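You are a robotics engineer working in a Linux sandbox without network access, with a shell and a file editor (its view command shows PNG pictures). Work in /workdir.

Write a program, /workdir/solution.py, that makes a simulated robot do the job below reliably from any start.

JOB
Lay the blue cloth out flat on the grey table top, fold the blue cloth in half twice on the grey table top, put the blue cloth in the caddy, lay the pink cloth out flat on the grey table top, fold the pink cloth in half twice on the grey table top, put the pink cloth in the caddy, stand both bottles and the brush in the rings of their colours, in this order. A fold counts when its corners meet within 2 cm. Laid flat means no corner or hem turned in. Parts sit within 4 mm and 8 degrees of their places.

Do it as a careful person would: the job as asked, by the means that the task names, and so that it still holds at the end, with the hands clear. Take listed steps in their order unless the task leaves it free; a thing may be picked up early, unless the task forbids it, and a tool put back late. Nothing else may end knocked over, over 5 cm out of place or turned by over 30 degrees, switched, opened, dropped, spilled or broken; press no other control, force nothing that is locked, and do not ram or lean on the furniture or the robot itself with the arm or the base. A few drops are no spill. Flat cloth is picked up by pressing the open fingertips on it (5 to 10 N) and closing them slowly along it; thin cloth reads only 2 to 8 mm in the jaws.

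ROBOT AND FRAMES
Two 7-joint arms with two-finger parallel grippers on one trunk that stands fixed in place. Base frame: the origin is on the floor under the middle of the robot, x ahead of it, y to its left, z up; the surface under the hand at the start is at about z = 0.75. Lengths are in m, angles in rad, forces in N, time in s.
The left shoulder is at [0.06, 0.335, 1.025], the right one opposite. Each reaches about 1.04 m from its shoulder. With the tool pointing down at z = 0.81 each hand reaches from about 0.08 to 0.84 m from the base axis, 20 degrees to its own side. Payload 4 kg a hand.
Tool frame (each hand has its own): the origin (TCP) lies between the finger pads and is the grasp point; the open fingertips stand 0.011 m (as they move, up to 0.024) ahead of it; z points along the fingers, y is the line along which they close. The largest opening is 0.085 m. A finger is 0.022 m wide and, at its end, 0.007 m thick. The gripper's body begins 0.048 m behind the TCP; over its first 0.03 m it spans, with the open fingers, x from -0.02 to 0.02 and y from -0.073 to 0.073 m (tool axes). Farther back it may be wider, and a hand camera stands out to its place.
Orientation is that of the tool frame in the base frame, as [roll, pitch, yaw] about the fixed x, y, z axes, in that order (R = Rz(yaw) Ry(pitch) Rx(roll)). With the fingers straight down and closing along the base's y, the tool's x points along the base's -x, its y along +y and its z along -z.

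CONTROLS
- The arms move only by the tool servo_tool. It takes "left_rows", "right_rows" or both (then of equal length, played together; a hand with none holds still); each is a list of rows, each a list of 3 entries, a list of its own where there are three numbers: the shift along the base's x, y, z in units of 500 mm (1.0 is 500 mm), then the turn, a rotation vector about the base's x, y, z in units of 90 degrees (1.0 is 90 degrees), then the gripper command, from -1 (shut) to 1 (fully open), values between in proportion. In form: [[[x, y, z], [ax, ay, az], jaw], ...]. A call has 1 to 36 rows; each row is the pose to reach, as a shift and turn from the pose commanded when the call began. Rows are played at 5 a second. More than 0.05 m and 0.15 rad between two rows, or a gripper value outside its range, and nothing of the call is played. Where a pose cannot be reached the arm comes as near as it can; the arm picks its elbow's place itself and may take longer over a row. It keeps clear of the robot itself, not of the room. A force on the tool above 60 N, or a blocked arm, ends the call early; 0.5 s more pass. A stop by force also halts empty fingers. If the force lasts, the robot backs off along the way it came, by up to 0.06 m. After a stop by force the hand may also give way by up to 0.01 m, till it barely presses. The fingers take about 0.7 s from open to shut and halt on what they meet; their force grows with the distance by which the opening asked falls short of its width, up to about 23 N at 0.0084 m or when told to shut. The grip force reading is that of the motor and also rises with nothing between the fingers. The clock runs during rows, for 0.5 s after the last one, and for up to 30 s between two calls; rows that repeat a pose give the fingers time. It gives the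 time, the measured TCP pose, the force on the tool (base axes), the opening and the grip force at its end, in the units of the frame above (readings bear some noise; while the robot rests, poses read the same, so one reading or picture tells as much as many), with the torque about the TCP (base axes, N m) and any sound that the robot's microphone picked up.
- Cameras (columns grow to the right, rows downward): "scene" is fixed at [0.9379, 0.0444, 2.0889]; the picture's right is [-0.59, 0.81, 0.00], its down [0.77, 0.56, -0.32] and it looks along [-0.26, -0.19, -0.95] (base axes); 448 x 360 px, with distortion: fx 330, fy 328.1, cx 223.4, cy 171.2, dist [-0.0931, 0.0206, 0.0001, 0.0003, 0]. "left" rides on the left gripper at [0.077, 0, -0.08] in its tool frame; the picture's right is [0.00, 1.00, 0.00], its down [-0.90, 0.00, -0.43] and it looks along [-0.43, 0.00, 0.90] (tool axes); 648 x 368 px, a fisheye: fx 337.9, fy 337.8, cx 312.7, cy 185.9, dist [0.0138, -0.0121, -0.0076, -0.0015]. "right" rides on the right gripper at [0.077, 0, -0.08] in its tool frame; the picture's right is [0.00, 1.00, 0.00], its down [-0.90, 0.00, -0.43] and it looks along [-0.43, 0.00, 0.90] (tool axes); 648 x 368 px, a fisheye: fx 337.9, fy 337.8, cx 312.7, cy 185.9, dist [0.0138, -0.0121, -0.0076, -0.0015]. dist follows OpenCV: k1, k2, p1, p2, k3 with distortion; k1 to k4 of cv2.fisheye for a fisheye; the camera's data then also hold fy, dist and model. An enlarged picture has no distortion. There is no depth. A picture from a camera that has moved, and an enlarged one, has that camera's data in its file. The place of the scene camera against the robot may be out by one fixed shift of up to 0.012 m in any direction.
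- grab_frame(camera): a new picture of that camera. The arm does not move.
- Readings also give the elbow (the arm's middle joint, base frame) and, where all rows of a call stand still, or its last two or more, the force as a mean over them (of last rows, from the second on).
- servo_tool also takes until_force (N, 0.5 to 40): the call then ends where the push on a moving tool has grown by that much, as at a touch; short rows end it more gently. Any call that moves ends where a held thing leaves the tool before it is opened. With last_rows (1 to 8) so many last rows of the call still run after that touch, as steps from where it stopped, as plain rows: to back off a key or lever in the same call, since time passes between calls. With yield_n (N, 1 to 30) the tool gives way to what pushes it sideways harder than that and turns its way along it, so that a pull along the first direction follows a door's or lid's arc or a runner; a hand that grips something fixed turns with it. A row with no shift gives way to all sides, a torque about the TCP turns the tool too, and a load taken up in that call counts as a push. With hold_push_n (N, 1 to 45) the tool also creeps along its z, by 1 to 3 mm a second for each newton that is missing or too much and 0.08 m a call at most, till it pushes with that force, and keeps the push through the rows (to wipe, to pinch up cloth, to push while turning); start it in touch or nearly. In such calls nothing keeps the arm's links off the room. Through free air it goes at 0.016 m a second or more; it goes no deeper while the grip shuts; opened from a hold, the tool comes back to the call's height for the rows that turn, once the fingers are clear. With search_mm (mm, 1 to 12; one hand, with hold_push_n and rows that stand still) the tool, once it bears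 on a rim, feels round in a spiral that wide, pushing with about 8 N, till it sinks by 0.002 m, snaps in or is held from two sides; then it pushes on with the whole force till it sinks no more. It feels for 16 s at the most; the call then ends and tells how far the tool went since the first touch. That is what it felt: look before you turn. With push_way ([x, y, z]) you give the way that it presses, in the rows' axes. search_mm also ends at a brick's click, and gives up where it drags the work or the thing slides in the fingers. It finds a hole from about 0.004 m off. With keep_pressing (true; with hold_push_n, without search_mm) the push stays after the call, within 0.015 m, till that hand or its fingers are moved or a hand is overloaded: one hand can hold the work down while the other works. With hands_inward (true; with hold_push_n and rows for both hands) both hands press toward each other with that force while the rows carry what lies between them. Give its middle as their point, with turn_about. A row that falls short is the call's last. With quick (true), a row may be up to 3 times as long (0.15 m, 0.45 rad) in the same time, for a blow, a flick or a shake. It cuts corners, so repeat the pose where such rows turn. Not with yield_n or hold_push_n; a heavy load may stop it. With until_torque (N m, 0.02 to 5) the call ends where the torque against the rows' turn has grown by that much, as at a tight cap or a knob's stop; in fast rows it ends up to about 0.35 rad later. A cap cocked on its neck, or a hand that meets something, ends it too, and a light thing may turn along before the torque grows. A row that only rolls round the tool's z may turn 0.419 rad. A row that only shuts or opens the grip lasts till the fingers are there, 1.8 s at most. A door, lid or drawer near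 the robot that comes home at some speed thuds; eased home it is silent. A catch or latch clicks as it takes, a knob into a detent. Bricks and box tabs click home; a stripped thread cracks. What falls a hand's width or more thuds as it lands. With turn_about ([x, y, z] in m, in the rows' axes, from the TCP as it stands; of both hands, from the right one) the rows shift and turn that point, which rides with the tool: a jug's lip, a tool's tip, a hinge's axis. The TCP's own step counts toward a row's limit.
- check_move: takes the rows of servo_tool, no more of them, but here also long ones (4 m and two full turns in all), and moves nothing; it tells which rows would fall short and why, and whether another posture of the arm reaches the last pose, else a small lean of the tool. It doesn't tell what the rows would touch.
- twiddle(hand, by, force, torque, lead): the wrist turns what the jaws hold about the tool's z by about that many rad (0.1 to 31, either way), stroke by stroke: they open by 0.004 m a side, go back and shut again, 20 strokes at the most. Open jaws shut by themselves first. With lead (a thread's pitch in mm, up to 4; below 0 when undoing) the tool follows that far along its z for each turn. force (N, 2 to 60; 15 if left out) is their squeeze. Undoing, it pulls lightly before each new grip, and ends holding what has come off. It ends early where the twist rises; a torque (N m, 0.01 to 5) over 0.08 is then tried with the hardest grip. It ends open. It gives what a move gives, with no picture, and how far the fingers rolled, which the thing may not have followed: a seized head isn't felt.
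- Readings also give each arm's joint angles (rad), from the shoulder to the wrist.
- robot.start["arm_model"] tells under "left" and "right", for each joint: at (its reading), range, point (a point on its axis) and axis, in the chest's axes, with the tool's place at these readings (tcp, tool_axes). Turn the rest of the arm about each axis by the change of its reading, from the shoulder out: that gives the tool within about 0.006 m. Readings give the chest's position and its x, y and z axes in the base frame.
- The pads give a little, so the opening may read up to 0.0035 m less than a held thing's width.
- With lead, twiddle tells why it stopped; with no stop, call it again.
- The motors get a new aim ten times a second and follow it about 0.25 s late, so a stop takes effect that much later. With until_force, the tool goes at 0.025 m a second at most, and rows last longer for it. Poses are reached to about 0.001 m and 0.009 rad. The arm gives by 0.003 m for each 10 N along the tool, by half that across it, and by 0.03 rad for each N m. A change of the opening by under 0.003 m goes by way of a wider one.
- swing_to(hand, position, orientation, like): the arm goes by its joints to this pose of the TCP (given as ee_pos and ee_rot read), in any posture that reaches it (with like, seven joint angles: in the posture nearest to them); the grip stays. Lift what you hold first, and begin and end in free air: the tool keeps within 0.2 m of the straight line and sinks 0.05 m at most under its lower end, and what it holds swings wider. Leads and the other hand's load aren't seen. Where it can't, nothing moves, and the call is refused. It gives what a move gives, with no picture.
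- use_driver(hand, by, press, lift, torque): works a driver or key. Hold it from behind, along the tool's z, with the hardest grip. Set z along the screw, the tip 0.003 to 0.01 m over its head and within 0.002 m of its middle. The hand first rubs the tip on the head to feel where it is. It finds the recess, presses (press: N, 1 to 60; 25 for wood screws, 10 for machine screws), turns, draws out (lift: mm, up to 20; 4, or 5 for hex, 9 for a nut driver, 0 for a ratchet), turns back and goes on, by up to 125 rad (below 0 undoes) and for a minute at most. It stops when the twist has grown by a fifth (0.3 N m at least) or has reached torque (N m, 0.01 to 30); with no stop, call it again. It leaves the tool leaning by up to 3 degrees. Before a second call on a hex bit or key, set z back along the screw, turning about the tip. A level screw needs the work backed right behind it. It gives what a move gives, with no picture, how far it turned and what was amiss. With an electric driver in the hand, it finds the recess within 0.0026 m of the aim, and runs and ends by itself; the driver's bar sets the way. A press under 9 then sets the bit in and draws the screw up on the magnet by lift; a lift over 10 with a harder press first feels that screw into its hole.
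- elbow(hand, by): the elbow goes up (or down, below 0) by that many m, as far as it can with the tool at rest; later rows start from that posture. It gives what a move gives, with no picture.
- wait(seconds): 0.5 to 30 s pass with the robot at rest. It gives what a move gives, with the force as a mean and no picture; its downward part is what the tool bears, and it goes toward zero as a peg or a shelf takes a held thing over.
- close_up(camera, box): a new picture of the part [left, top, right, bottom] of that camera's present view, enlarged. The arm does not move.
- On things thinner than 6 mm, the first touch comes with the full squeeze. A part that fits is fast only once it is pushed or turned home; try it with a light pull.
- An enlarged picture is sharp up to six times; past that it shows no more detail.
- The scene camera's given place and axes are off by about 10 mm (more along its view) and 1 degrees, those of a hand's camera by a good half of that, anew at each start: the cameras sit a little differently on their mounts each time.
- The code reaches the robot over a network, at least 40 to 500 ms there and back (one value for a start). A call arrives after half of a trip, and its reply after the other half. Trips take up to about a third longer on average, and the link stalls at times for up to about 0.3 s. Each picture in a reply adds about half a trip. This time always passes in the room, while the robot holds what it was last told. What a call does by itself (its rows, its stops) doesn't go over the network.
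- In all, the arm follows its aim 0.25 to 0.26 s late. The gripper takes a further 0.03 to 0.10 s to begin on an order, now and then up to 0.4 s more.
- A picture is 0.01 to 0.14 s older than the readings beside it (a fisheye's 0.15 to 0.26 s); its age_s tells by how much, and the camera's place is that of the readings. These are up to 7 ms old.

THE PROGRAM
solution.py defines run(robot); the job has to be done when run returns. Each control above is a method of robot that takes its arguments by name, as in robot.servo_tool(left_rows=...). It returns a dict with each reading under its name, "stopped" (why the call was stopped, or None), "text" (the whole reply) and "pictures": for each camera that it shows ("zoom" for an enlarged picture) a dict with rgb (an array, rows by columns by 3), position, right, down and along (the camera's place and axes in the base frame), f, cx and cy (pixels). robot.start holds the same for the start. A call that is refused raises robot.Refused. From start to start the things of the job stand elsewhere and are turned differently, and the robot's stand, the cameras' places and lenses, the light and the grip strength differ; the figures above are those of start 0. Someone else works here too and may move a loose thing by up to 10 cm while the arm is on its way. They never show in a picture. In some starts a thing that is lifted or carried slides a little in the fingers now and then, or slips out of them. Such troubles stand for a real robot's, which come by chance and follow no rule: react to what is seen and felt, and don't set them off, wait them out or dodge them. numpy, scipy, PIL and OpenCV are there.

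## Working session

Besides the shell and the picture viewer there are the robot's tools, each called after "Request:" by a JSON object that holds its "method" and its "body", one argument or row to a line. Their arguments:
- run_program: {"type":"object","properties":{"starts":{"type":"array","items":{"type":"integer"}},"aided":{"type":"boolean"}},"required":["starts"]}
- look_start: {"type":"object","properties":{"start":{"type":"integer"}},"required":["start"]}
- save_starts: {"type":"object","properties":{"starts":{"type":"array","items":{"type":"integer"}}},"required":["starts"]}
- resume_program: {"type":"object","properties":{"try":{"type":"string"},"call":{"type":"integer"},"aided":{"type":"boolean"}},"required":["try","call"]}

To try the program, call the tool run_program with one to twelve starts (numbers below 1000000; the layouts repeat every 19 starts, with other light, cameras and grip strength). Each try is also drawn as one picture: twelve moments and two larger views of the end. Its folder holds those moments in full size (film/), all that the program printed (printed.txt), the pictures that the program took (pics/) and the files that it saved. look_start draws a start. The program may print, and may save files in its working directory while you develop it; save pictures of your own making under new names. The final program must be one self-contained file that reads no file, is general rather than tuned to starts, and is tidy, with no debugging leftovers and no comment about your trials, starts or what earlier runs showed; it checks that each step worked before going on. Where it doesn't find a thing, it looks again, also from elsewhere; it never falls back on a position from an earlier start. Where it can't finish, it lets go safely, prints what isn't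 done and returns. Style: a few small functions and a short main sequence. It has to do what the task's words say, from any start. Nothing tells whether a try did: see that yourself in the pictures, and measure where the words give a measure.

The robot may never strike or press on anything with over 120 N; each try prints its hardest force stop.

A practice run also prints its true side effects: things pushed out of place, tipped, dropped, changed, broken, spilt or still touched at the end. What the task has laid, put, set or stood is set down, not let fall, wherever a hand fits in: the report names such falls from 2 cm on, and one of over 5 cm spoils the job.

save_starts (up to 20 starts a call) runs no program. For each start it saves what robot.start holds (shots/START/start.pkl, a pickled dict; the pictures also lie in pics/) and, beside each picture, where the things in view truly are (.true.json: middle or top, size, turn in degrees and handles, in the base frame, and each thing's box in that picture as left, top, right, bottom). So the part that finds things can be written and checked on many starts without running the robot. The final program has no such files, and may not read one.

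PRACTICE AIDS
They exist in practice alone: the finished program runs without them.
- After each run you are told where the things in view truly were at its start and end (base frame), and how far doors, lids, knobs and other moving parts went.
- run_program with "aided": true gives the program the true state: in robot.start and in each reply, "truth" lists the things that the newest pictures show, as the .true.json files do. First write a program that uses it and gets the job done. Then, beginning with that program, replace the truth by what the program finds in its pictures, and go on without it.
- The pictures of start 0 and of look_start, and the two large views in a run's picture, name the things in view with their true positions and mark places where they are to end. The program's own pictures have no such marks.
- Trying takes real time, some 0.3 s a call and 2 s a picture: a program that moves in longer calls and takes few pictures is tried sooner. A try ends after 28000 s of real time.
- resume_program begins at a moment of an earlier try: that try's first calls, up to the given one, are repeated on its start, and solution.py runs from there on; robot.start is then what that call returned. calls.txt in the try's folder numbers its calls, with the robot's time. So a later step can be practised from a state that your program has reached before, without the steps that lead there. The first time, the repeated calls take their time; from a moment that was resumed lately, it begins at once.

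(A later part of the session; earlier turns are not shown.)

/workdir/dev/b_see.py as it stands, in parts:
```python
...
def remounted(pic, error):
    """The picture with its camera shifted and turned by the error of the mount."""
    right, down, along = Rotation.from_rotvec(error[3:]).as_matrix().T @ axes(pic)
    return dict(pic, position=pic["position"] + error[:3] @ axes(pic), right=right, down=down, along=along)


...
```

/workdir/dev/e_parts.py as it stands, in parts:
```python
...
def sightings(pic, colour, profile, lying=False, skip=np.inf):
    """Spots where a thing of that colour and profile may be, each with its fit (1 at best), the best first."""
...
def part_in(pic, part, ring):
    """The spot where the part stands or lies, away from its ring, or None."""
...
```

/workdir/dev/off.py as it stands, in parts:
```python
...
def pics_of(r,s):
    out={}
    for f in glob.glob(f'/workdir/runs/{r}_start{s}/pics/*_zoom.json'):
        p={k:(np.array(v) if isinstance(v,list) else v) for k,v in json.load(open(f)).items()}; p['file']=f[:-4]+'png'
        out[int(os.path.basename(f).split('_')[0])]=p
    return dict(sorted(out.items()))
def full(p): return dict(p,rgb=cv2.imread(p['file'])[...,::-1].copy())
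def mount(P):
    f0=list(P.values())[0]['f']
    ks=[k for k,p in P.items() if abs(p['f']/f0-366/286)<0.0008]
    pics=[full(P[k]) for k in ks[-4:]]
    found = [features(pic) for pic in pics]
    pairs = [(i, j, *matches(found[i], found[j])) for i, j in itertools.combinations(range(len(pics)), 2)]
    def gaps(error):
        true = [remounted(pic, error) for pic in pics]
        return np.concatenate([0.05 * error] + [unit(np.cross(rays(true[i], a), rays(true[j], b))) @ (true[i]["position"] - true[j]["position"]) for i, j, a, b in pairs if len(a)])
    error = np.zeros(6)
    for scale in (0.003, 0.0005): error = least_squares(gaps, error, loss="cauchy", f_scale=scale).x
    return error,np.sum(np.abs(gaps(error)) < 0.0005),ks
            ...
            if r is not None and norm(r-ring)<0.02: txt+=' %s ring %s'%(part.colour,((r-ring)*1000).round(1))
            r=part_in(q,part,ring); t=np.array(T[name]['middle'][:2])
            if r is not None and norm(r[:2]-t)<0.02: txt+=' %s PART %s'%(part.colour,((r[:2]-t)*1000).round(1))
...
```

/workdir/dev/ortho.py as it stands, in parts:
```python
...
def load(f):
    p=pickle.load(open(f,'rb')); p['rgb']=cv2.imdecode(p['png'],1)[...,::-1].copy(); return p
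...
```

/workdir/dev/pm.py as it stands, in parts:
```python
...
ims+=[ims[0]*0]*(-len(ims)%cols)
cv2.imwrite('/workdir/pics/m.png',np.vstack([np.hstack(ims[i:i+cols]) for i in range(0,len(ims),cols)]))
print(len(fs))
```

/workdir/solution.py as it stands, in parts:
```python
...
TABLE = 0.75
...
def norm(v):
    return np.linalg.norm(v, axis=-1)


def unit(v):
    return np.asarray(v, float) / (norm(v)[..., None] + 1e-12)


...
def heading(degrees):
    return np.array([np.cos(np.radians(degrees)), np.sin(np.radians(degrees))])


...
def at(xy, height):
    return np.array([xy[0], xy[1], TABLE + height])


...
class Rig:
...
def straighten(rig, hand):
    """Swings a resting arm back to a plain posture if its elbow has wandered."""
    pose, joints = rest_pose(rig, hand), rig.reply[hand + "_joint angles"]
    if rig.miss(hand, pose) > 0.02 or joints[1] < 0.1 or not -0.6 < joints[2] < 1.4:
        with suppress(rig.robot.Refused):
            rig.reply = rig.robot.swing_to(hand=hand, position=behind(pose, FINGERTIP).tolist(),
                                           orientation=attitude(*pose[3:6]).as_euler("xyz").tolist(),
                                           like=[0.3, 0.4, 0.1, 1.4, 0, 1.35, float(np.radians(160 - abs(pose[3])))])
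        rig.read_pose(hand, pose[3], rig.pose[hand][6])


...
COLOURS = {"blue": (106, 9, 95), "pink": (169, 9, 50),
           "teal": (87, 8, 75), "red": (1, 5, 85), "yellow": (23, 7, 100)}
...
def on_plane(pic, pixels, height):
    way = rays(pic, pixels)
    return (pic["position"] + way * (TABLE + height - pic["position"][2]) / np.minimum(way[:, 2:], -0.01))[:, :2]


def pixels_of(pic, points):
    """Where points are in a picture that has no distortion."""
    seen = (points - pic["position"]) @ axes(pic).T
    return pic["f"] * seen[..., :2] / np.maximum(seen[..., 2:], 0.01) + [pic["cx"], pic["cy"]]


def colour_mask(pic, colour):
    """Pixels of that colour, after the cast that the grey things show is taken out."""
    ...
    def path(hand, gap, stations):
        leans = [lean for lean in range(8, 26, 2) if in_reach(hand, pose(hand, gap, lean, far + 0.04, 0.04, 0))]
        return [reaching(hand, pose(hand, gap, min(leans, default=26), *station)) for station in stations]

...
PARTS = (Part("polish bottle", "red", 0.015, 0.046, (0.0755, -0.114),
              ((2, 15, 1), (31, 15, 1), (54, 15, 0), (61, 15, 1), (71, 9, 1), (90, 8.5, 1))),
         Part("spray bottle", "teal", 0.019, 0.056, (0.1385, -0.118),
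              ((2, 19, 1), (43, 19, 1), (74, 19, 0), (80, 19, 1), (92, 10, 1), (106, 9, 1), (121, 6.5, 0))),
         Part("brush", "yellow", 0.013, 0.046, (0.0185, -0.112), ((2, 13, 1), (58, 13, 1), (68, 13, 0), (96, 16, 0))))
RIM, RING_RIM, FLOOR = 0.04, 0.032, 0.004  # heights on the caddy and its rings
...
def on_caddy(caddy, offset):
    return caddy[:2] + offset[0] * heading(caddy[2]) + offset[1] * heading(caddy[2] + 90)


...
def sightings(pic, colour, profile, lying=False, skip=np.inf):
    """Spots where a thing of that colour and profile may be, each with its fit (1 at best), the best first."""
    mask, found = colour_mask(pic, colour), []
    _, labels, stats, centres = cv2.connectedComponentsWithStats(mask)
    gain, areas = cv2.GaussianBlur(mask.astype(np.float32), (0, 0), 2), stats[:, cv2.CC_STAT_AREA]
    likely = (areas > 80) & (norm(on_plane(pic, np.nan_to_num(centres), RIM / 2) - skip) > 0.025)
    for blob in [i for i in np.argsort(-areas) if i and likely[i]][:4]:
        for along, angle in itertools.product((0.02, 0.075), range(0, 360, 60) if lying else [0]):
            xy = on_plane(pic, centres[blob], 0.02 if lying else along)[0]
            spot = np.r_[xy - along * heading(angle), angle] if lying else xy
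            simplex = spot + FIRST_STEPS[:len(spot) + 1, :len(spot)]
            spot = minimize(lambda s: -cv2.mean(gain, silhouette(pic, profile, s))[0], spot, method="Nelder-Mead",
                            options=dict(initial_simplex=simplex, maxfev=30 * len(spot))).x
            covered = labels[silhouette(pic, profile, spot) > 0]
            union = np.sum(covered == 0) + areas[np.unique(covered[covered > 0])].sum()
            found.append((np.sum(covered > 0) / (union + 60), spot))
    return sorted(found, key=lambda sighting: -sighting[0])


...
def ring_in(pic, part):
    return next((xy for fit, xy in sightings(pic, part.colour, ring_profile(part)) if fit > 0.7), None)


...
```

```bash
cd /workdir && sed -i "s/abs(p\['f'\]\/f0-366\/286)<0.0008/p['f']\/f0>1.2/; s/\['middle'\]/['centre']/" dev/off.py && for g in "114 115 116 129 130" "117 119 120 121 122 125"; do OMP_NUM_THREADS=1 python3 dev/off.py 097 $g > /tmp/o_${g:0:3}.txt 2>&1 & done; wait; cat /tmp/o_114.txt /tmp/o_117.txt
```

```text
114 [61, 64, 68, 71, 78, 82, 85, 89] 250 [ 0.0004 -0.0033 -0.0036 -0.008   0.0083  0.0058]
   512 h 0.132 lean 18.0 yaw 180  red ring [ 1.6 -0.8] red PART [ 0.  -0.5] teal ring [ 2.7 -0.6] yellow ring [ 0.7 -1.5]
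   518 h 0.099 lean 18.3 yaw -179  red ring [ 1.3 -1.1] teal ring [ 2.5 -0.7] yellow ring [ 2.3 -0.3]
   531 h 0.133 lean 18.2 yaw -179  teal PART [ 1.2 -0.2]
   538 h 0.110 lean 18.2 yaw -180  teal ring [ 2.5 -0.9]
   551 h 0.135 lean 18.2 yaw 180  yellow ring [-0.6 -1.9] yellow PART [0.8 0.7]
   557 h 0.097 lean 18.2 yaw 180  yellow ring [ 0.1 -1.6]
115 [63, 67, 70, 74, 85, 88, 92, 95, 106, 109, 112, 116, 226, 229, 232, 235, 242, 245, 248, 251, 434, 438, 441, 444] 493 [ 0.0015 -0.0013 -0.0035 -0.0013 -0.0061  0.0095]
   699 h 0.135 lean 17.9 yaw 179  red ring [ 0.8 -1.5] red PART [-0.  -1.3] teal ring [ 2.5 -1.8] yellow ring [ 0.7 -1.4]
   705 h 0.098 lean 17.9 yaw 178  red ring [ 1.  -1.5] teal ring [ 3.  -2.2] yellow ring [0.8 0.8]
   721 h 0.137 lean 18.0 yaw -179  teal PART [ 1.  -0.3] yellow ring [ 1.2 -2.1] yellow PART [ 0.5 -0.5]
   728 h 0.165 lean 18.2 yaw -180  teal ring [ 2.7 -1.8]
   744 h 0.137 lean 17.9 yaw -180  yellow ring [ 0.9 -1.8] yellow PART [ 0.5 -0.5]
   750 h 0.099 lean 17.8 yaw -180  yellow ring [ 0.3 -1.1]
116 [60, 63, 67, 70, 77, 81, 84, 88] 497 [-0.0043 -0.0003  0.0088  0.001   0.007  -0.0036]
   792 h 0.136 lean 17.7 yaw 99  red ring [-1.2 -3. ] red PART [0.7 0.7] teal PART [-0.5 -3.6] yellow ring [-2.1 -4. ]
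   799 h 0.099 lean 17.6 yaw 179  red ring [-0.4 -3.5] teal ring [ 1.  -2.4] yellow ring [-0.4 -3.4] yellow PART [ 1.3 -1.1]
   812 h 0.136 lean 18.1 yaw 90  teal PART [ 0.3 -0.3]
   818 h 0.108 lean 18.2 yaw -180  teal ring [ 0.8 -3.3]
   831 h 0.136 lean 17.7 yaw 180  yellow ring [-1.4 -4.2] yellow PART [ 0.9 -0.7]
   837 h 0.097 lean 17.7 yaw -180  yellow ring [-1.7 -4.4]
129 [63, 66, 70, 74, 81, 85, 88, 92] 358 [-0.0035 -0.0012 -0.0054 -0.0041 -0.0085  0.0005]
   684 h 0.135 lean 17.9 yaw -179 
   690 h 0.099 lean 17.9 yaw -180  red ring [0.1 0.4] teal ring [ 1.2 -0. ] teal PART [-0.5  1.3]
   706 h 0.135 lean 17.9 yaw 140  teal PART [0.3 1.9] yellow PART [0.9 0.2]
   712 h 0.108 lean 18.2 yaw 180  teal ring [1.5 0.5]
   731 h 0.134 lean 17.7 yaw 180  red ring [-2.6  7.7] yellow ring [-4.8  7.3] yellow PART [-0.6  0.5]
   737 h 0.098 lean 17.7 yaw 179  yellow ring [-4.7  7.2]
130 [43, 46, 50, 53, 60, 64, 67, 71] 463 [ 0.0035  0.0047 -0.008   0.0114 -0.0024  0.0026]
   452 h 0.136 lean 18.0 yaw -179  red PART [0.2 0.6] teal ring [1.9 0.3]
   458 h 0.098 lean 18.0 yaw -180  red ring [ 0.9 -0.3] teal ring [ 1.8 -0.1]
   472 h 0.134 lean 18.0 yaw -180  teal PART [0.1 1. ] yellow ring [-0.8 -0.2] yellow PART [0.4 1.7]
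   478 h 0.163 lean 18.1 yaw -179  teal ring [1.5 0.6]
   491 h 0.134 lean 18.1 yaw 179  yellow ring [-0.2 -0.5] yellow PART [0.7 0.9]
   498 h 0.098 lean 18.2 yaw -180  yellow ring [-0.4 -0.7]
117 [63, 66, 70, 73, 80, 84, 87, 91] 537 [ 0.0026 -0.0027 -0.0035 -0.0041 -0.0014 -0.0053]
   477 h 0.134 lean 18.0 yaw -179  red ring [ 0.2 -0.4] red PART [-0.7 -1.6] teal ring [ 2.1 -0.6] yellow ring [-0.5 -0.5]
   483 h 0.098 lean 18.0 yaw 180  red ring [ 0.1 -0.2] teal ring [ 2.  -0.7]
   497 h 0.133 lean 18.0 yaw 180  teal PART [-0.3 -0.1] yellow PART [-0.5 -0.4]
   503 h 0.165 lean 18.3 yaw -180  teal ring [ 1.9 -0.2]
   516 h 0.134 lean 17.9 yaw -180  yellow ring [-0.1 -1. ] yellow PART [-0.8 -0.8]
   523 h 0.098 lean 18.2 yaw 179  yellow ring [-0.9 -0.4]
119 [65, 68, 72, 75, 86, 89, 93, 96] 1076 [ 0.0012 -0.001   0.0138  0.0043  0.0003  0.0008]
   488 h 0.133 lean 18.4 yaw 179  red ring [ 1.7 -0.3] red PART [ 0.2 -0.8] teal ring [3.6 0.1] yellow ring [-0.5 -0.8]
   494 h 0.097 lean 18.3 yaw 179  red ring [ 0.5 -0.1] teal ring [3.  0.3]
   507 h 0.135 lean 18.2 yaw -160  teal PART [ 1.  -0.4] yellow PART [1.2 0.8]
   514 h 0.166 lean 18.2 yaw 180  teal ring [2.4 0.6]
   529 h 0.134 lean 18.3 yaw -180  yellow ring [-4.2  5.5] yellow PART [0.4 0.9]
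   536 h 0.099 lean 18.4 yaw 180  yellow ring [-5.  5.]
120 [67, 70, 74, 77, 88, 91, 95, 98] 1378 [ 0.005   0.0018 -0.0007 -0.0017 -0.0059  0.007 ]
   467 h 0.135 lean 17.6 yaw 180  red ring [ 2.  -0.4] red PART [-0.9 -2.5] teal ring [ 3.6 -0.9] yellow ring [-0.4  0.5] yellow PART [6.7 3. ]
   473 h 0.099 lean 17.8 yaw -180  red ring [0.4 0.6] teal ring [3.  0.2]
   486 h 0.134 lean 18.1 yaw 180  teal PART [-0.6 -2.1] yellow PART [ 0.4 -1.6]
   493 h 0.165 lean 18.0 yaw -179  teal ring [1.4 1.5]
   506 h 0.133 lean 18.0 yaw -180  yellow ring [ 0.9 -0.6] yellow PART [-0.2 -1.1]
   512 h 0.097 lean 18.0 yaw -179  yellow ring [-0.7  0.4]
121 [62, 66, 69, 73, 84, 87, 91, 94] 823 [-0.0022  0.0029  0.004  -0.009  -0.0002  0.006 ]
   1177 h 0.135 lean 17.7 yaw -170  red ring [1.7 0.5] red PART [0.6 0.1] teal ring [2.8 0.4] yellow ring [0.9 0.6] yellow PART [0.4 0.1]
   1183 h 0.099 lean 17.8 yaw 180  red ring [1.9 0.8] teal ring [3.4 0.2] yellow ring [2.  2.3] yellow PART [0.4 0.2]
   1199 h 0.134 lean 18.2 yaw -139  teal PART [0.5 0. ] yellow ring [-4.1 -2.4]
   1210 h 0.136 lean 18.0 yaw -170  red ring [-0.4 -4.6] teal ring [-1.  -5.8] yellow ring [-3.1 -1.5] yellow PART [0.1 0.6]
   1216 h 0.108 lean 18.1 yaw -179  teal ring [-1.1 -5. ] yellow ring [-2.3 -1. ] yellow PART [0.2 0.9]
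   1231 h 0.133 lean 18.1 yaw -110  red ring [-1.4 -1.2] yellow ring [-2.7 -1.5] yellow PART [0.2 0.7]
   1237 h 0.098 lean 18.0 yaw -179  yellow ring [-2.9 -1.8]
122 [62, 65, 69, 72, 79, 83, 86, 90] 404 [-0.0007 -0.0032 -0.0004  0.0004  0.0033 -0.0011]
   866 h 0.135 lean 18.0 yaw -100  red PART [ 1.2 -0.4] teal PART [1.  0.4]
   888 h 0.136 lean 18.1 yaw -180  teal PART [ 0.8 -0.5] yellow ring [ 1.  -2.9]
   894 h 0.108 lean 18.1 yaw 180  teal ring [ 2.4 -2.8]
   907 h 0.135 lean 17.8 yaw -171  yellow PART [ 1.3 -0.6]
   913 h 0.098 lean 17.9 yaw 179  yellow ring [ 0.2 -2.8]
125 [61, 64, 68, 71, 78, 82, 85, 89] 588 [ 0.0047  0.0006 -0.0019 -0.0007 -0.0023 -0.0035]
   480 h 0.135 lean 17.9 yaw 80  red ring [-0.8 -0.1] red PART [-0.1  0.8] teal PART [-0.8 -0.1] yellow ring [ 0.2 -0.8]
   486 h 0.098 lean 18.0 yaw -180  red ring [-0.1  0.3] teal ring [1.1 0.6]
   500 h 0.134 lean 17.7 yaw -180  teal PART [-0.4  0.6] yellow ring [1.1 1.4] yellow PART [-0.5  1.7]
   506 h 0.165 lean 18.1 yaw -179  teal ring [0.9 1.4]
   522 h 0.134 lean 18.0 yaw -179  yellow ring [-3.7  5.9] yellow PART [0.8 1.1]
   528 h 0.096 lean 18.0 yaw -179  yellow ring [-3.9  5.7]
```

```bash
cd /workdir && cat > /tmp/foot.py <<'E'
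import sys,pickle; sys.path.insert(0,'/workdir')
from solution import *
D={**pickle.load(open('/tmp/gl_114.pkl','rb')),**pickle.load(open('/tmp/gl_117.pkl','rb'))}
S={('115',750),('116',837),('117',523),('119',514),('121',1183),('121',1216),('125',506),('129',712)}
def foot_in(pic, part, xy, height):
    mask=colour_mask(pic,part.colour)
    rim=on_plane(pic,np.argwhere(cv2.morphologyEx(mask, cv2.MORPH_GRADIENT, np.ones((3, 3))))[:,::-1],height)
    way=unit(pic['position'][:2]-xy)
    for band in (0.01,0.005,0.002,0.001):
        arc=rim[(np.abs(norm(rim-xy)-part.radius)<band)&(unit(rim-xy)@way>0.55)]
        xy=least_squares(lambda c:norm(arc-c)-part.radius,xy).x
    return xy,len(arc),np.std(norm(arc-xy))
ims=[]
for s,L in sorted(D.items()):
    for q in L:
        h=q['tip'][2]-TABLE
        if 0.125<h<0.14: continue
        H,W=q['rgb'].shape[:2]
        part=max(PARTS,key=lambda p:colour_mask(q,p.colour)[440:560,300:350].sum())
        xy,n,sd=foot_in(q,part,q['ax'],h-part.grip+0.001)
        r=ring_in(q,part)
        print(s,q['k'],part.colour,((xy-q['ax'])*1000).round(1),n,round(sd*1000,2),'ring',((r-on_caddy(q['cad'],part.ring))*1000).round(1),'SEARCH'*((s,q['k']) in S))
        m=q['rgb'][...,::-1].copy()
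        for c,rad,z in ((xy,part.radius,h-part.grip+0.001),(r,part.radius+0.004,RING_RIM),(r,part.radius,RING_RIM)):
            for u in pixels_of(q,np.array([at(c+rad*heading(a),z) for a in range(0,360,15)])): cv2.circle(m,tuple(np.round(u).astype(int)),1,(255,255,255),-1)
        m=m[260:560,70:430]; cv2.putText(m,s+'S'*((s,q['k']) in S),(3,14),0,0.5,(0,255,0),1)
        if (s,q['k']) in S: ims.append(m)
cols=4;ims+=[ims[0]*0]*(-len(ims)%cols)
cv2.imwrite('/workdir/pics/m.png',np.vstack([np.hstack(ims[i:i+cols]) for i in range(0,len(ims),cols)]))
E
python3 /tmp/foot.py
```

```text
114 518 red [-2.1  1.2] 217 0.29 ring [ 1.3 -1.1] 
114 538 teal [-4.2  3. ] 147 0.53 ring [ 2.5 -0.9] 
114 557 yellow [-1.6 -0.5] 188 0.27 ring [ 0.1 -1.6] 
115 705 red [-2.   0.7] 197 0.26 ring [ 1.  -1.5] 
115 728 teal [-4.9  2.1] 191 0.5 ring [ 2.7 -1.8] 
115 750 yellow [-2.7  0. ] 190 0.28 ring [ 0.3 -1.1] SEARCH
116 799 red [-0.6  0.7] 171 0.23 ring [-0.4 -3.5] 
116 818 teal [-4.6  2.7] 143 0.53 ring [ 0.8 -3.3] 
116 837 yellow [4.7 3.8] 185 0.51 ring [-1.7 -4.4] SEARCH
117 483 red [-0.5  0.8] 207 0.26 ring [ 0.1 -0.2] 
117 503 teal [-4.8  3.7] 258 0.55 ring [ 1.9 -0.2] 
117 523 yellow [0.9 2.3] 189 0.27 ring [-0.9 -0.4] SEARCH
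119 494 red [-1.7 -0.8] 244 0.25 ring [ 0.5 -0.1] 
119 514 teal [-4.8  2.3] 340 0.53 ring [2.4 0.6] SEARCH
119 536 yellow [-2.2 -1.9] 208 0.24 ring [-5.  5.] 
120 473 red [-0.2  1.6] 144 0.21 ring [0.4 0.6] 
120 493 teal [-6.9  8.3] 87 0.53 ring [1.4 1.5] 
120 512 yellow [-0.9  2.3] 194 0.27 ring [-0.7  0.4] 
121 1183 red [-2.7  0.8] 141 0.25 ring [1.9 0.8] SEARCH
121 1216 teal [-3.1  0.8] 76 0.62 ring [-1.1 -5. ] SEARCH
121 1237 yellow [-1.8  1.6] 196 0.27 ring [-2.9 -1.8] 
122 894 teal [-4.1  2.2] 231 0.54 ring [ 2.4 -2.8] 
122 913 yellow [-2.   0.7] 191 0.27 ring [ 0.2 -2.8] 
125 486 red [-0.1  0.1] 164 0.24 ring [-0.1  0.3] 
125 506 teal [-7.2  2.9] 176 0.57 ring [0.9 1.4] SEARCH
125 528 yellow [-0.3 -0.6] 189 0.27 ring [-3.9  5.7] 
129 690 red [-1.4 -0. ] 182 0.25 ring [0.1 0.4] 
129 712 teal [-2.6  2. ] 82 0.52 ring [1.5 0.5] SEARCH
129 737 yellow [ 0.1 -1.3] 186 0.28 ring [-4.7  7.2] 
130 458 red [-0.9 -0.2] 166 0.34 ring [ 0.9 -0.3] 
130 478 teal [-2.2  0.4] 71 0.7 ring [1.5 0.6] 
130 498 yellow [-0.4 -1.6] 183 0.28 ring [-0.4 -0.7] 
```

View /workdir/pics/m.png

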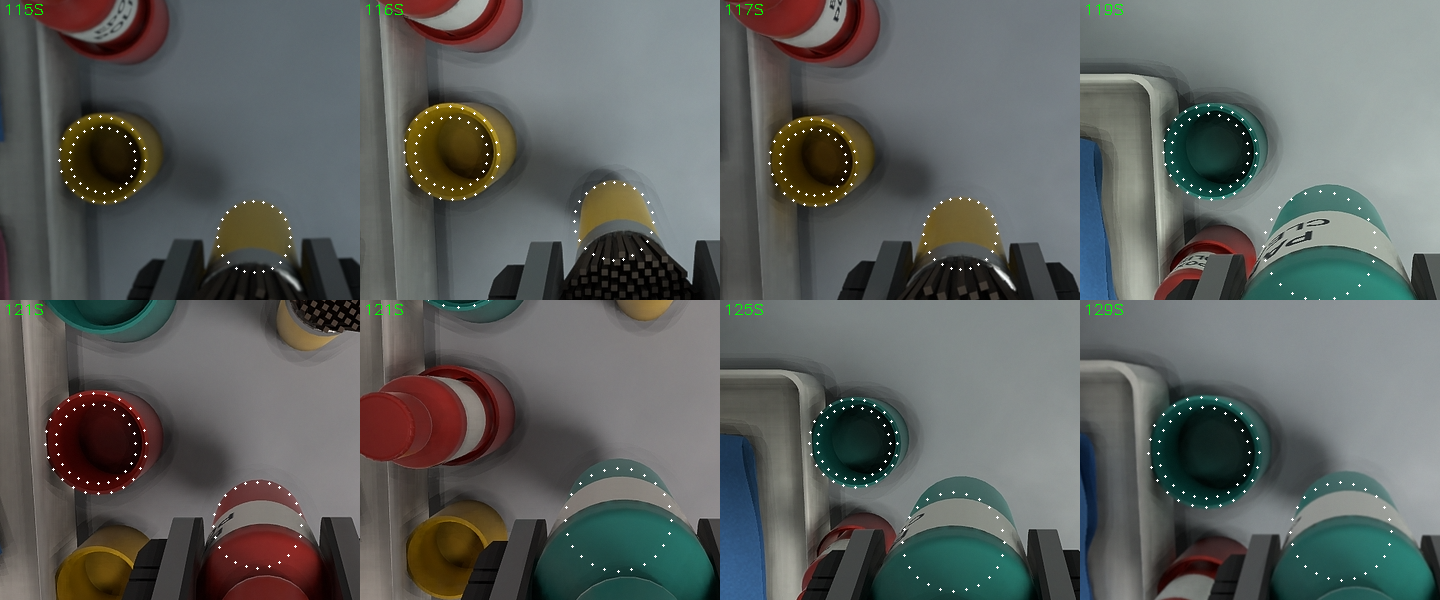

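```bash
cd /workdir && cp -r dev /tmp/dev097 && mkdir -p dev/old/v097 && cp dev/[a-m]_*.py dev/old/v097/ && cat > /tmp/foot.py <<'E'
import sys,pickle,time; sys.path.insert(0,'/workdir')
from solution import *
D={**pickle.load(open('/tmp/gl_114.pkl','rb')),**pickle.load(open('/tmp/gl_117.pkl','rb'))}
S={('115',750),('116',837),('117',523),('119',514),('121',1183),('121',1216),('125',506),('129',712)}
def silhouette(pic, profile, foot, axis):
    side = unit(np.cross(axis, Z if axis[2] < 0.5 else X))
    circle = heading(np.arange(0, 360, 15)).T @ [side, np.cross(axis, side)]
    rims = np.array([foot + (height * axis + radius * circle) / 1000 for height, radius, _ in profile])
    image, pixels = np.zeros(pic["rgb"].shape[:2], np.uint8), (16 * pixels_of(pic, rims)).astype(np.int32)
    for i in np.argsort(-norm((rims[1:] + rims[:-1]).mean(axis=1) / 2 - pic["position"])):
        cv2.fillConvexPoly(image, cv2.convexHull(np.vstack(pixels[i:i + 2])), profile[i + 1][2], shift=4)
    return image
def foot_in(pic, part, foot):
    gain = cv2.GaussianBlur(colour_mask(pic, part.colour) - np.float32(0.5), (0, 0), 2)
    rows=int(pixels_of(pic,foot+part.grip*Z)[1])+int(sys.argv[1])
    gain[rows:]=0
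    def shape(e): return foot+e[:3], unit([*(e[3:]-e[:2]),part.grip])
    def misfit(e): return -np.sum(gain[silhouette(pic, part.profile,*shape(e))>0])
    fits=[minimize(misfit,np.zeros(5),method="Nelder-Mead",options=dict(initial_simplex=0.004*np.eye(6,5)-[0,0,slip,0,0],maxfev=200)) for slip in (0,0.015,0.03)]
    b=min(fits,key=lambda f:f.fun); sil=silhouette(pic, part.profile,*shape(b.x)); sil[rows:]=0
    return b.x,-2*b.fun/sil.sum(),sil
ims=[];R=[]
for s,L in sorted(D.items()):
    for q in L:
        h=q['tip'][2]-TABLE
        if 0.125<h<0.14: continue
        part=max(PARTS,key=lambda p:colour_mask(q,p.colour)[440:560,300:350].sum())
        t=time.time();e,f,sil=foot_in(q,part,at(q['ax'],h-part.grip))
        R.append((part.colour,s,q['k'],str((e*1000).round(1)),round(f,2),round(time.time()-t,1),'SEARCH'*((s,q['k']) in S)))
        m=cv2.convertScaleAbs(q['rgb'][...,::-1],alpha=1.5)
        cv2.drawContours(m,cv2.findContours(sil,cv2.RETR_LIST,cv2.CHAIN_APPROX_NONE)[0],-1,(255,0,255),1)
        m=m[400:648,200:460]; cv2.putText(m,s+'S'*((s,q['k']) in S),(3,14),0,0.5,(0,255,0),1)
        if (s,q['k']) in S: ims.append(m)
for r in sorted(R): print(*r)
cols=4;ims+=[ims[0]*0]*(-len(ims)%cols)
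cv2.imwrite('/workdir/pics/m.png',np.vstack([np.hstack(ims[i:i+cols]) for i in range(0,len(ims),cols)]))
E
python3 /tmp/foot.py 0
```

```text
red 114 518 [-1.3  1.3  3.4 -2.2  0.7] 0.78 0.2 
red 115 705 [-0.8  0.7  3.1 -1.8  0.3] 0.76 0.2 
red 116 799 [ 0.3  0.8  1.4 -0.3  0.5] 0.82 0.2 
red 117 483 [ 0.1  0.7  1.9 -0.7  0.4] 0.8 0.2 
red 119 494 [-1.1 -0.8  2.5 -2.2 -1.1] 0.81 0.2 
red 120 473 [ 0.5  1.4  1.3 -0.2  1.1] 0.82 0.1 
red 121 1183 [-1.8  0.6  3.1 -2.1  0.1] 0.78 0.2 SEARCH
red 125 486 [ 0.6 -0.   1.5  0.1 -0.4] 0.82 0.2 
red 129 690 [-0.3  0.1  3.7 -0.8 -0.2] 0.77 0.2 
red 130 458 [ 0.1 -0.3  3.2 -0.1 -1. ] 0.78 0.2 
teal 114 538 [-4.1  2.9 -8.7 -3.7  1.3] 0.75 0.2 
teal 115 728 [ -5.6   2.2 -11.5  -5.3   0.9] 0.66 0.2 
teal 116 818 [ -4.7   3.8 -11.9  -3.6   1.3] 0.74 0.2 
teal 117 503 [-4.7  4.4 -9.5 -3.9  1.4] 0.66 0.2 
teal 119 514 [ -5.7   2.  -11.4  -5.4  -0.3] 0.71 0.2 SEARCH
teal 120 493 [-22.    6.2   3.   -6.    2.2] 0.95 0.2 
teal 121 1216 [-17.6   3.3  -4.7  -5.2   0.8] 0.95 0.2 SEARCH
teal 122 894 [-5.   1.8 -9.5 -4.9  0.7] 0.74 0.2 
teal 125 506 [ -7.6   6.  -10.5  -4.9   1.4] 0.62 0.2 SEARCH
teal 129 712 [-1.   3.2 -1.   0.7  0.6] 0.71 0.2 SEARCH
teal 130 478 [-14.3   4.    1.8  -3.3   0.1] 0.94 0.2 
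yellow 114 557 [-3.6 -0.6 -9.4 -3.8  0.1] 0.83 0.2 
yellow 115 750 [ -5.9   0.4 -16.6  -6.5   0.1] 0.85 0.2 SEARCH
yellow 116 837 [ -0.6   3.5 -30.8  -0.8   1.9] 0.77 0.2 SEARCH
yellow 117 523 [ -1.4   3.2 -12.9  -1.9   1.3] 0.85 0.1 SEARCH
yellow 119 536 [-3.6 -1.7 -7.8 -4.  -1.5] 0.83 0.2 
yellow 120 512 [ -2.7   3.1 -11.3  -3.2   2.1] 0.81 0.1 
yellow 121 1237 [-3.4  1.6 -9.9 -3.2  0.7] 0.8 0.2 
yellow 122 913 [-4.   0.9 -9.2 -3.9  0.3] 0.84 0.2 
yellow 125 528 [ -4.3  -0.  -24.   -5.3  -0. ] 0.83 0.2 
yellow 129 737 [ -3.4  -1.9 -20.   -4.2  -1.2] 0.84 0.2 
yellow 130 498 [ -3.9  -1.1 -22.4  -4.5  -0.9] 0.8 0.2 
```

View /workdir/pics/m.png

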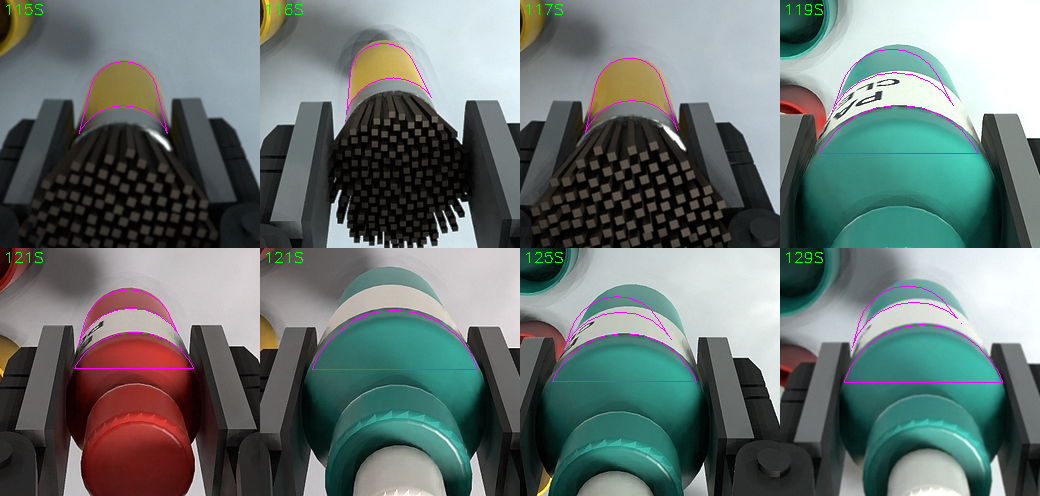

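```bash
cd /workdir && cat > /tmp/f2.py <<'E'
import sys,pickle,time; sys.path.insert(0,'/workdir')
from solution import *
D={**pickle.load(open('/tmp/gl_114.pkl','rb')),**pickle.load(open('/tmp/gl_117.pkl','rb'))}
S={('115',750),('116',837),('125',528),('130',498),('120',493),('121',1183),('121',1216),('125',506),('129',712)}
cols=[]
for s,L in sorted(D.items()):
    for q in L:
        if (s,q['k']) not in S: continue
        part=max(PARTS,key=lambda p:colour_mask(q,p.colour)[440:560,300:350].sum())
        rgb = cv2.GaussianBlur(q["rgb"], (0, 0), 0.8)
        grey = cv2.inRange(cv2.cvtColor(rgb, cv2.COLOR_RGB2HSV), (0, 0, 50), (180, 80, 245))
        cast = np.array(cv2.mean(rgb, grey)[:3]) + 1
        hsv = cv2.cvtColor((rgb * (cast.min() / cast)).astype(np.uint8), cv2.COLOR_RGB2HSV).astype(int)
        hue,tol,sat=COLOURS[part.colour]
        d=np.abs((hsv[..., 0] - hue + 90) % 180 - 90)
        g=lambda a:np.dstack([np.clip(a,0,255).astype(np.uint8)]*3)
        cols.append(np.vstack([m[420:600,225:425] for m in (q['rgb'][...,::-1],g(hsv[...,1]*2),g(colour_mask(q,part.colour)*255),g(((d<=12)&(hsv[...,1]>35))*255))]))
cv2.imwrite('/workdir/pics/m.png',np.hstack(cols))
E
python3 /tmp/f2.py
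```

```text
(no output)
```

View /workdir/pics/m.png

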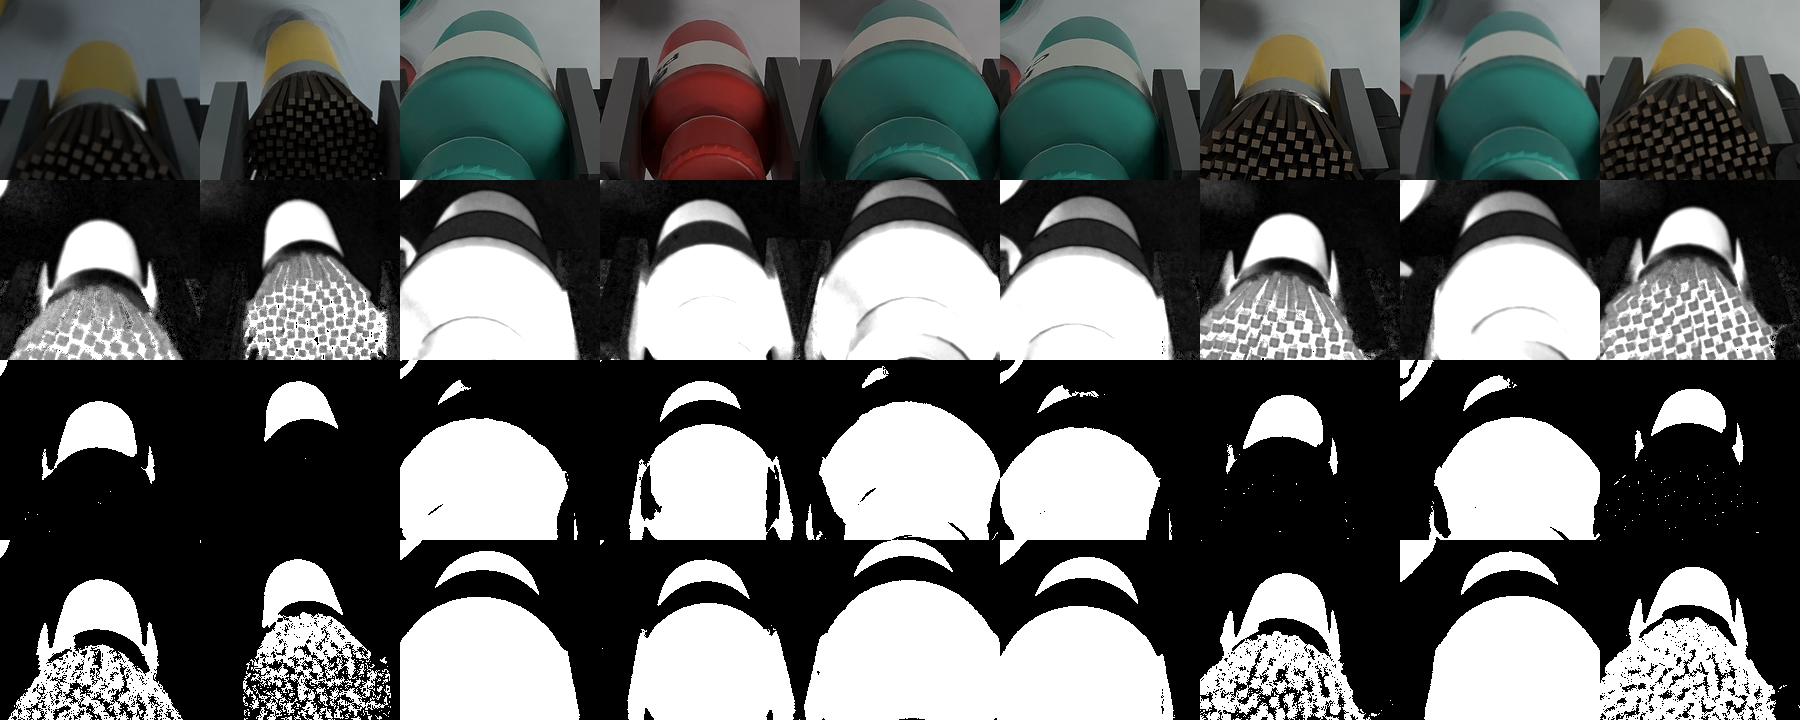

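```bash
cd /workdir && python3 - <<'E'
s=open('/tmp/foot.py').read()
s=s.replace("ims=[];R=[]","ims=[];R=[];COLOURS['teal']=(87,10,42)")
s=s.replace("def shape(e): return foot+e[:3], unit([*(e[3:]-e[:2]),part.grip])","ray=unit(foot+part.grip*Z/2-pic['position']+part.radius*unit(pic['position']-foot)*[4,4,0])\n    def shape(e): return foot+[*e[:2],0]+4*e[2]*ray, unit([*(e[3:]-e[:2]),part.grip])")
s=s.replace("0.004*np.eye(6,5)-[0,0,slip,0,0],maxfev=200)) for slip in (0,0.015,0.03)","0.002*np.eye(6,5)+[0,0,slip/4,0,0],maxfev=300,xatol=1e-6)) for slip in (0,0.03)")
s=s.replace("return b.x,","return np.r_[shape(b.x)[0]-foot,shape(b.x)[1][:2]*0.0573],")
open('/tmp/foot.py','w').write(s)
E
python3 /tmp/foot.py 0
```

```text
red 114 518 [-2.8  1.3 -6.  -2.3 -0.7] 0.79 0.1 
red 115 705 [-1.4  0.6  0.4 -1.3 -0.6] 0.76 0.1 
red 116 799 [-0.1  0.8  0.5 -0.5 -0.4] 0.82 0.1 
red 117 483 [-0.1  0.9  0.  -1.4 -0.5] 0.81 0.1 
red 119 494 [-1.1 -0.7  1.  -1.7 -0.5] 0.8 0.2 
red 120 473 [ 0.9  1.5  4.9 -0.4 -0.6] 0.81 0.1 
red 121 1183 [-3.2  1.  -7.8 -1.6 -1.4] 0.8 0.2 SEARCH
red 125 486 [ 0.7 -0.  -0.4 -1.1 -0.4] 0.81 0.1 
red 129 690 [-0.9 -0.1  1.1 -0.6 -0.2] 0.78 0.1 
red 130 458 [ 0.8 -0.2  7.  -0.1 -1. ] 0.76 0.1 
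teal 114 538 [-2.   1.  -1.9  0.1 -0.3] 0.88 0.1 
teal 115 728 [-3.2  0.4 -8.7 -0.7 -0.1] 0.83 0.2 
teal 116 818 [-0.7  0.8 -1.3  0.1 -0.1] 0.88 0.1 
teal 117 503 [-0.7  1.3  0.8 -0.1 -1.1] 0.85 0.1 
teal 119 514 [-2.6 -0.5 -0.7  0.1 -0.6] 0.88 0.2 SEARCH
teal 120 493 [-0.2  1.6  2.7  0.2 -0.7] 0.86 0.1 
teal 121 1216 [ 0.   0.6 -3.5  0.  -0.4] 0.88 0.1 SEARCH
teal 122 894 [-2.6  0.6 -0.   0.1 -0.2] 0.87 0.2 
teal 125 506 [-1.5 -0.  -2.4 -0.2 -0.5] 0.86 0.1 SEARCH
teal 129 712 [ 1.9  0.1  1.   0.2 -0.1] 0.88 0.1 SEARCH
teal 130 478 [ 0.7 -0.5 -0.7  0.2 -0.6] 0.87 0.1 
yellow 114 557 [ -3.8  -0.5 -11.5  -0.8   0.9] 0.83 0.1 
yellow 115 750 [ -5.3   0.2 -14.   -0.6  -0.2] 0.83 0.1 SEARCH
yellow 116 837 [ -2.7   3.5 -47.9  -2.2  -1.9] 0.83 0.1 SEARCH
yellow 117 523 [ -1.2   3.1 -11.4  -0.3  -2.2] 0.85 0.1 SEARCH
yellow 119 536 [ -5.1  -1.6 -16.7  -1.7   0.4] 0.86 0.1 
yellow 120 512 [-1.2  2.7  0.6  0.9 -1.7] 0.79 0.1 
yellow 121 1237 [-2.9  1.7 -4.8  1.  -1.1] 0.8 0.1 
yellow 122 913 [ -4.6   1.  -13.1  -0.6  -0.5] 0.84 0.1 
yellow 125 528 [-2.1 -0.2 -9.2  0.2 -0.6] 0.78 0.1 
yellow 129 737 [ -2.9  -1.7 -17.8  -0.8   0.7] 0.83 0.1 
yellow 130 498 [ -2.4  -1.2 -11.9   0.2   0.1] 0.78 0.1 
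```

View /workdir/pics/m.png

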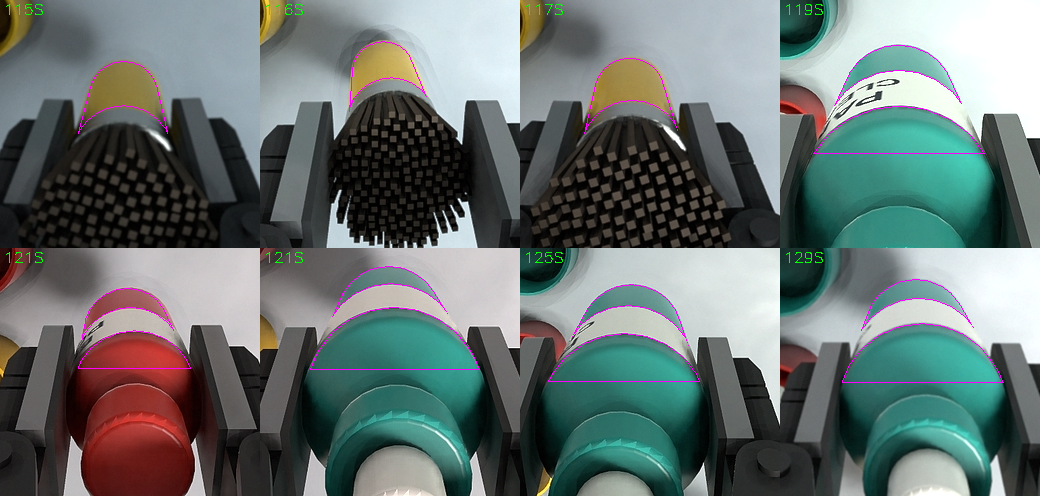

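```bash
cd /workdir && cat > /tmp/f3.py <<'E'
import sys; sys.path.insert(0,'/workdir/dev')
from off import *
P=pics_of('097','116'); e=np.array([-0.0043,-0.0003,0.0088,0.001,0.007,-0.0036])
q=remounted(full(P[855]),e); part=PARTS[2]; ring=np.array([.49,-.27])
for lying in (False,True): print([(round(f,2),s.round(3)) for f,s in sightings(q,part.colour,part.profile,lying,ring)][:5])
spot=part_in(q,part,ring); print(spot)
m=q['rgb'][...,::-1].copy()
cv2.drawContours(m,cv2.findContours(silhouette(q,part.profile,spot),cv2.RETR_LIST,cv2.CHAIN_APPROX_NONE)[0],-1,(255,0,255),1)
ends = np.array([at(spot[:2] + along * heading(spot[2]), 0.015) for along in (0.082, -0.022)])
for u,c in zip(pixels_of(q,ends),((0,0,255),(255,255,255))): print(cv2.getRectSubPix(q["rgb"], (9, 9), tuple(u)).mean(axis=(0,1))); cv2.circle(m,tuple(u.astype(int)),3,c,-1)
cv2.imwrite('/workdir/pics/m.png',cv2.resize(m[400:600,40:260],None,fx=3,fy=3))
E
python3 /tmp/f3.py; grep -h "grasp right" runs/094_start7*/log.txt | awk '{print $16}' | tr '\n' ' '
```

```text
[(np.float64(0.39), array([ 0.305, -0.569])), (np.float64(0.38), array([ 0.313, -0.577]))]
[(np.float64(0.91), array([  0.331,  -0.597, 130.328])), (np.float64(0.91), array([  0.292,  -0.551, -50.23 ])), (np.float64(0.91), array([  0.331,  -0.597, 129.067])), (np.float64(0.91), array([ 2.93000e-01, -5.51000e-01,  3.09065e+02])), (np.float64(0.9), array([  0.33 ,  -0.597, 128.802]))]
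[ 2.92343515e-01 -5.51390003e-01  3.10328493e+02]
[64.7037037 58.0617284 49.5308642]
[ 81.16049383 112.25925926 100.88888889]
0.03 0.0373 0.031 0.0294 0.0379 0.0317 0.0297 0.0378 0.0313 0.0296 0.0375 0.0314 
```

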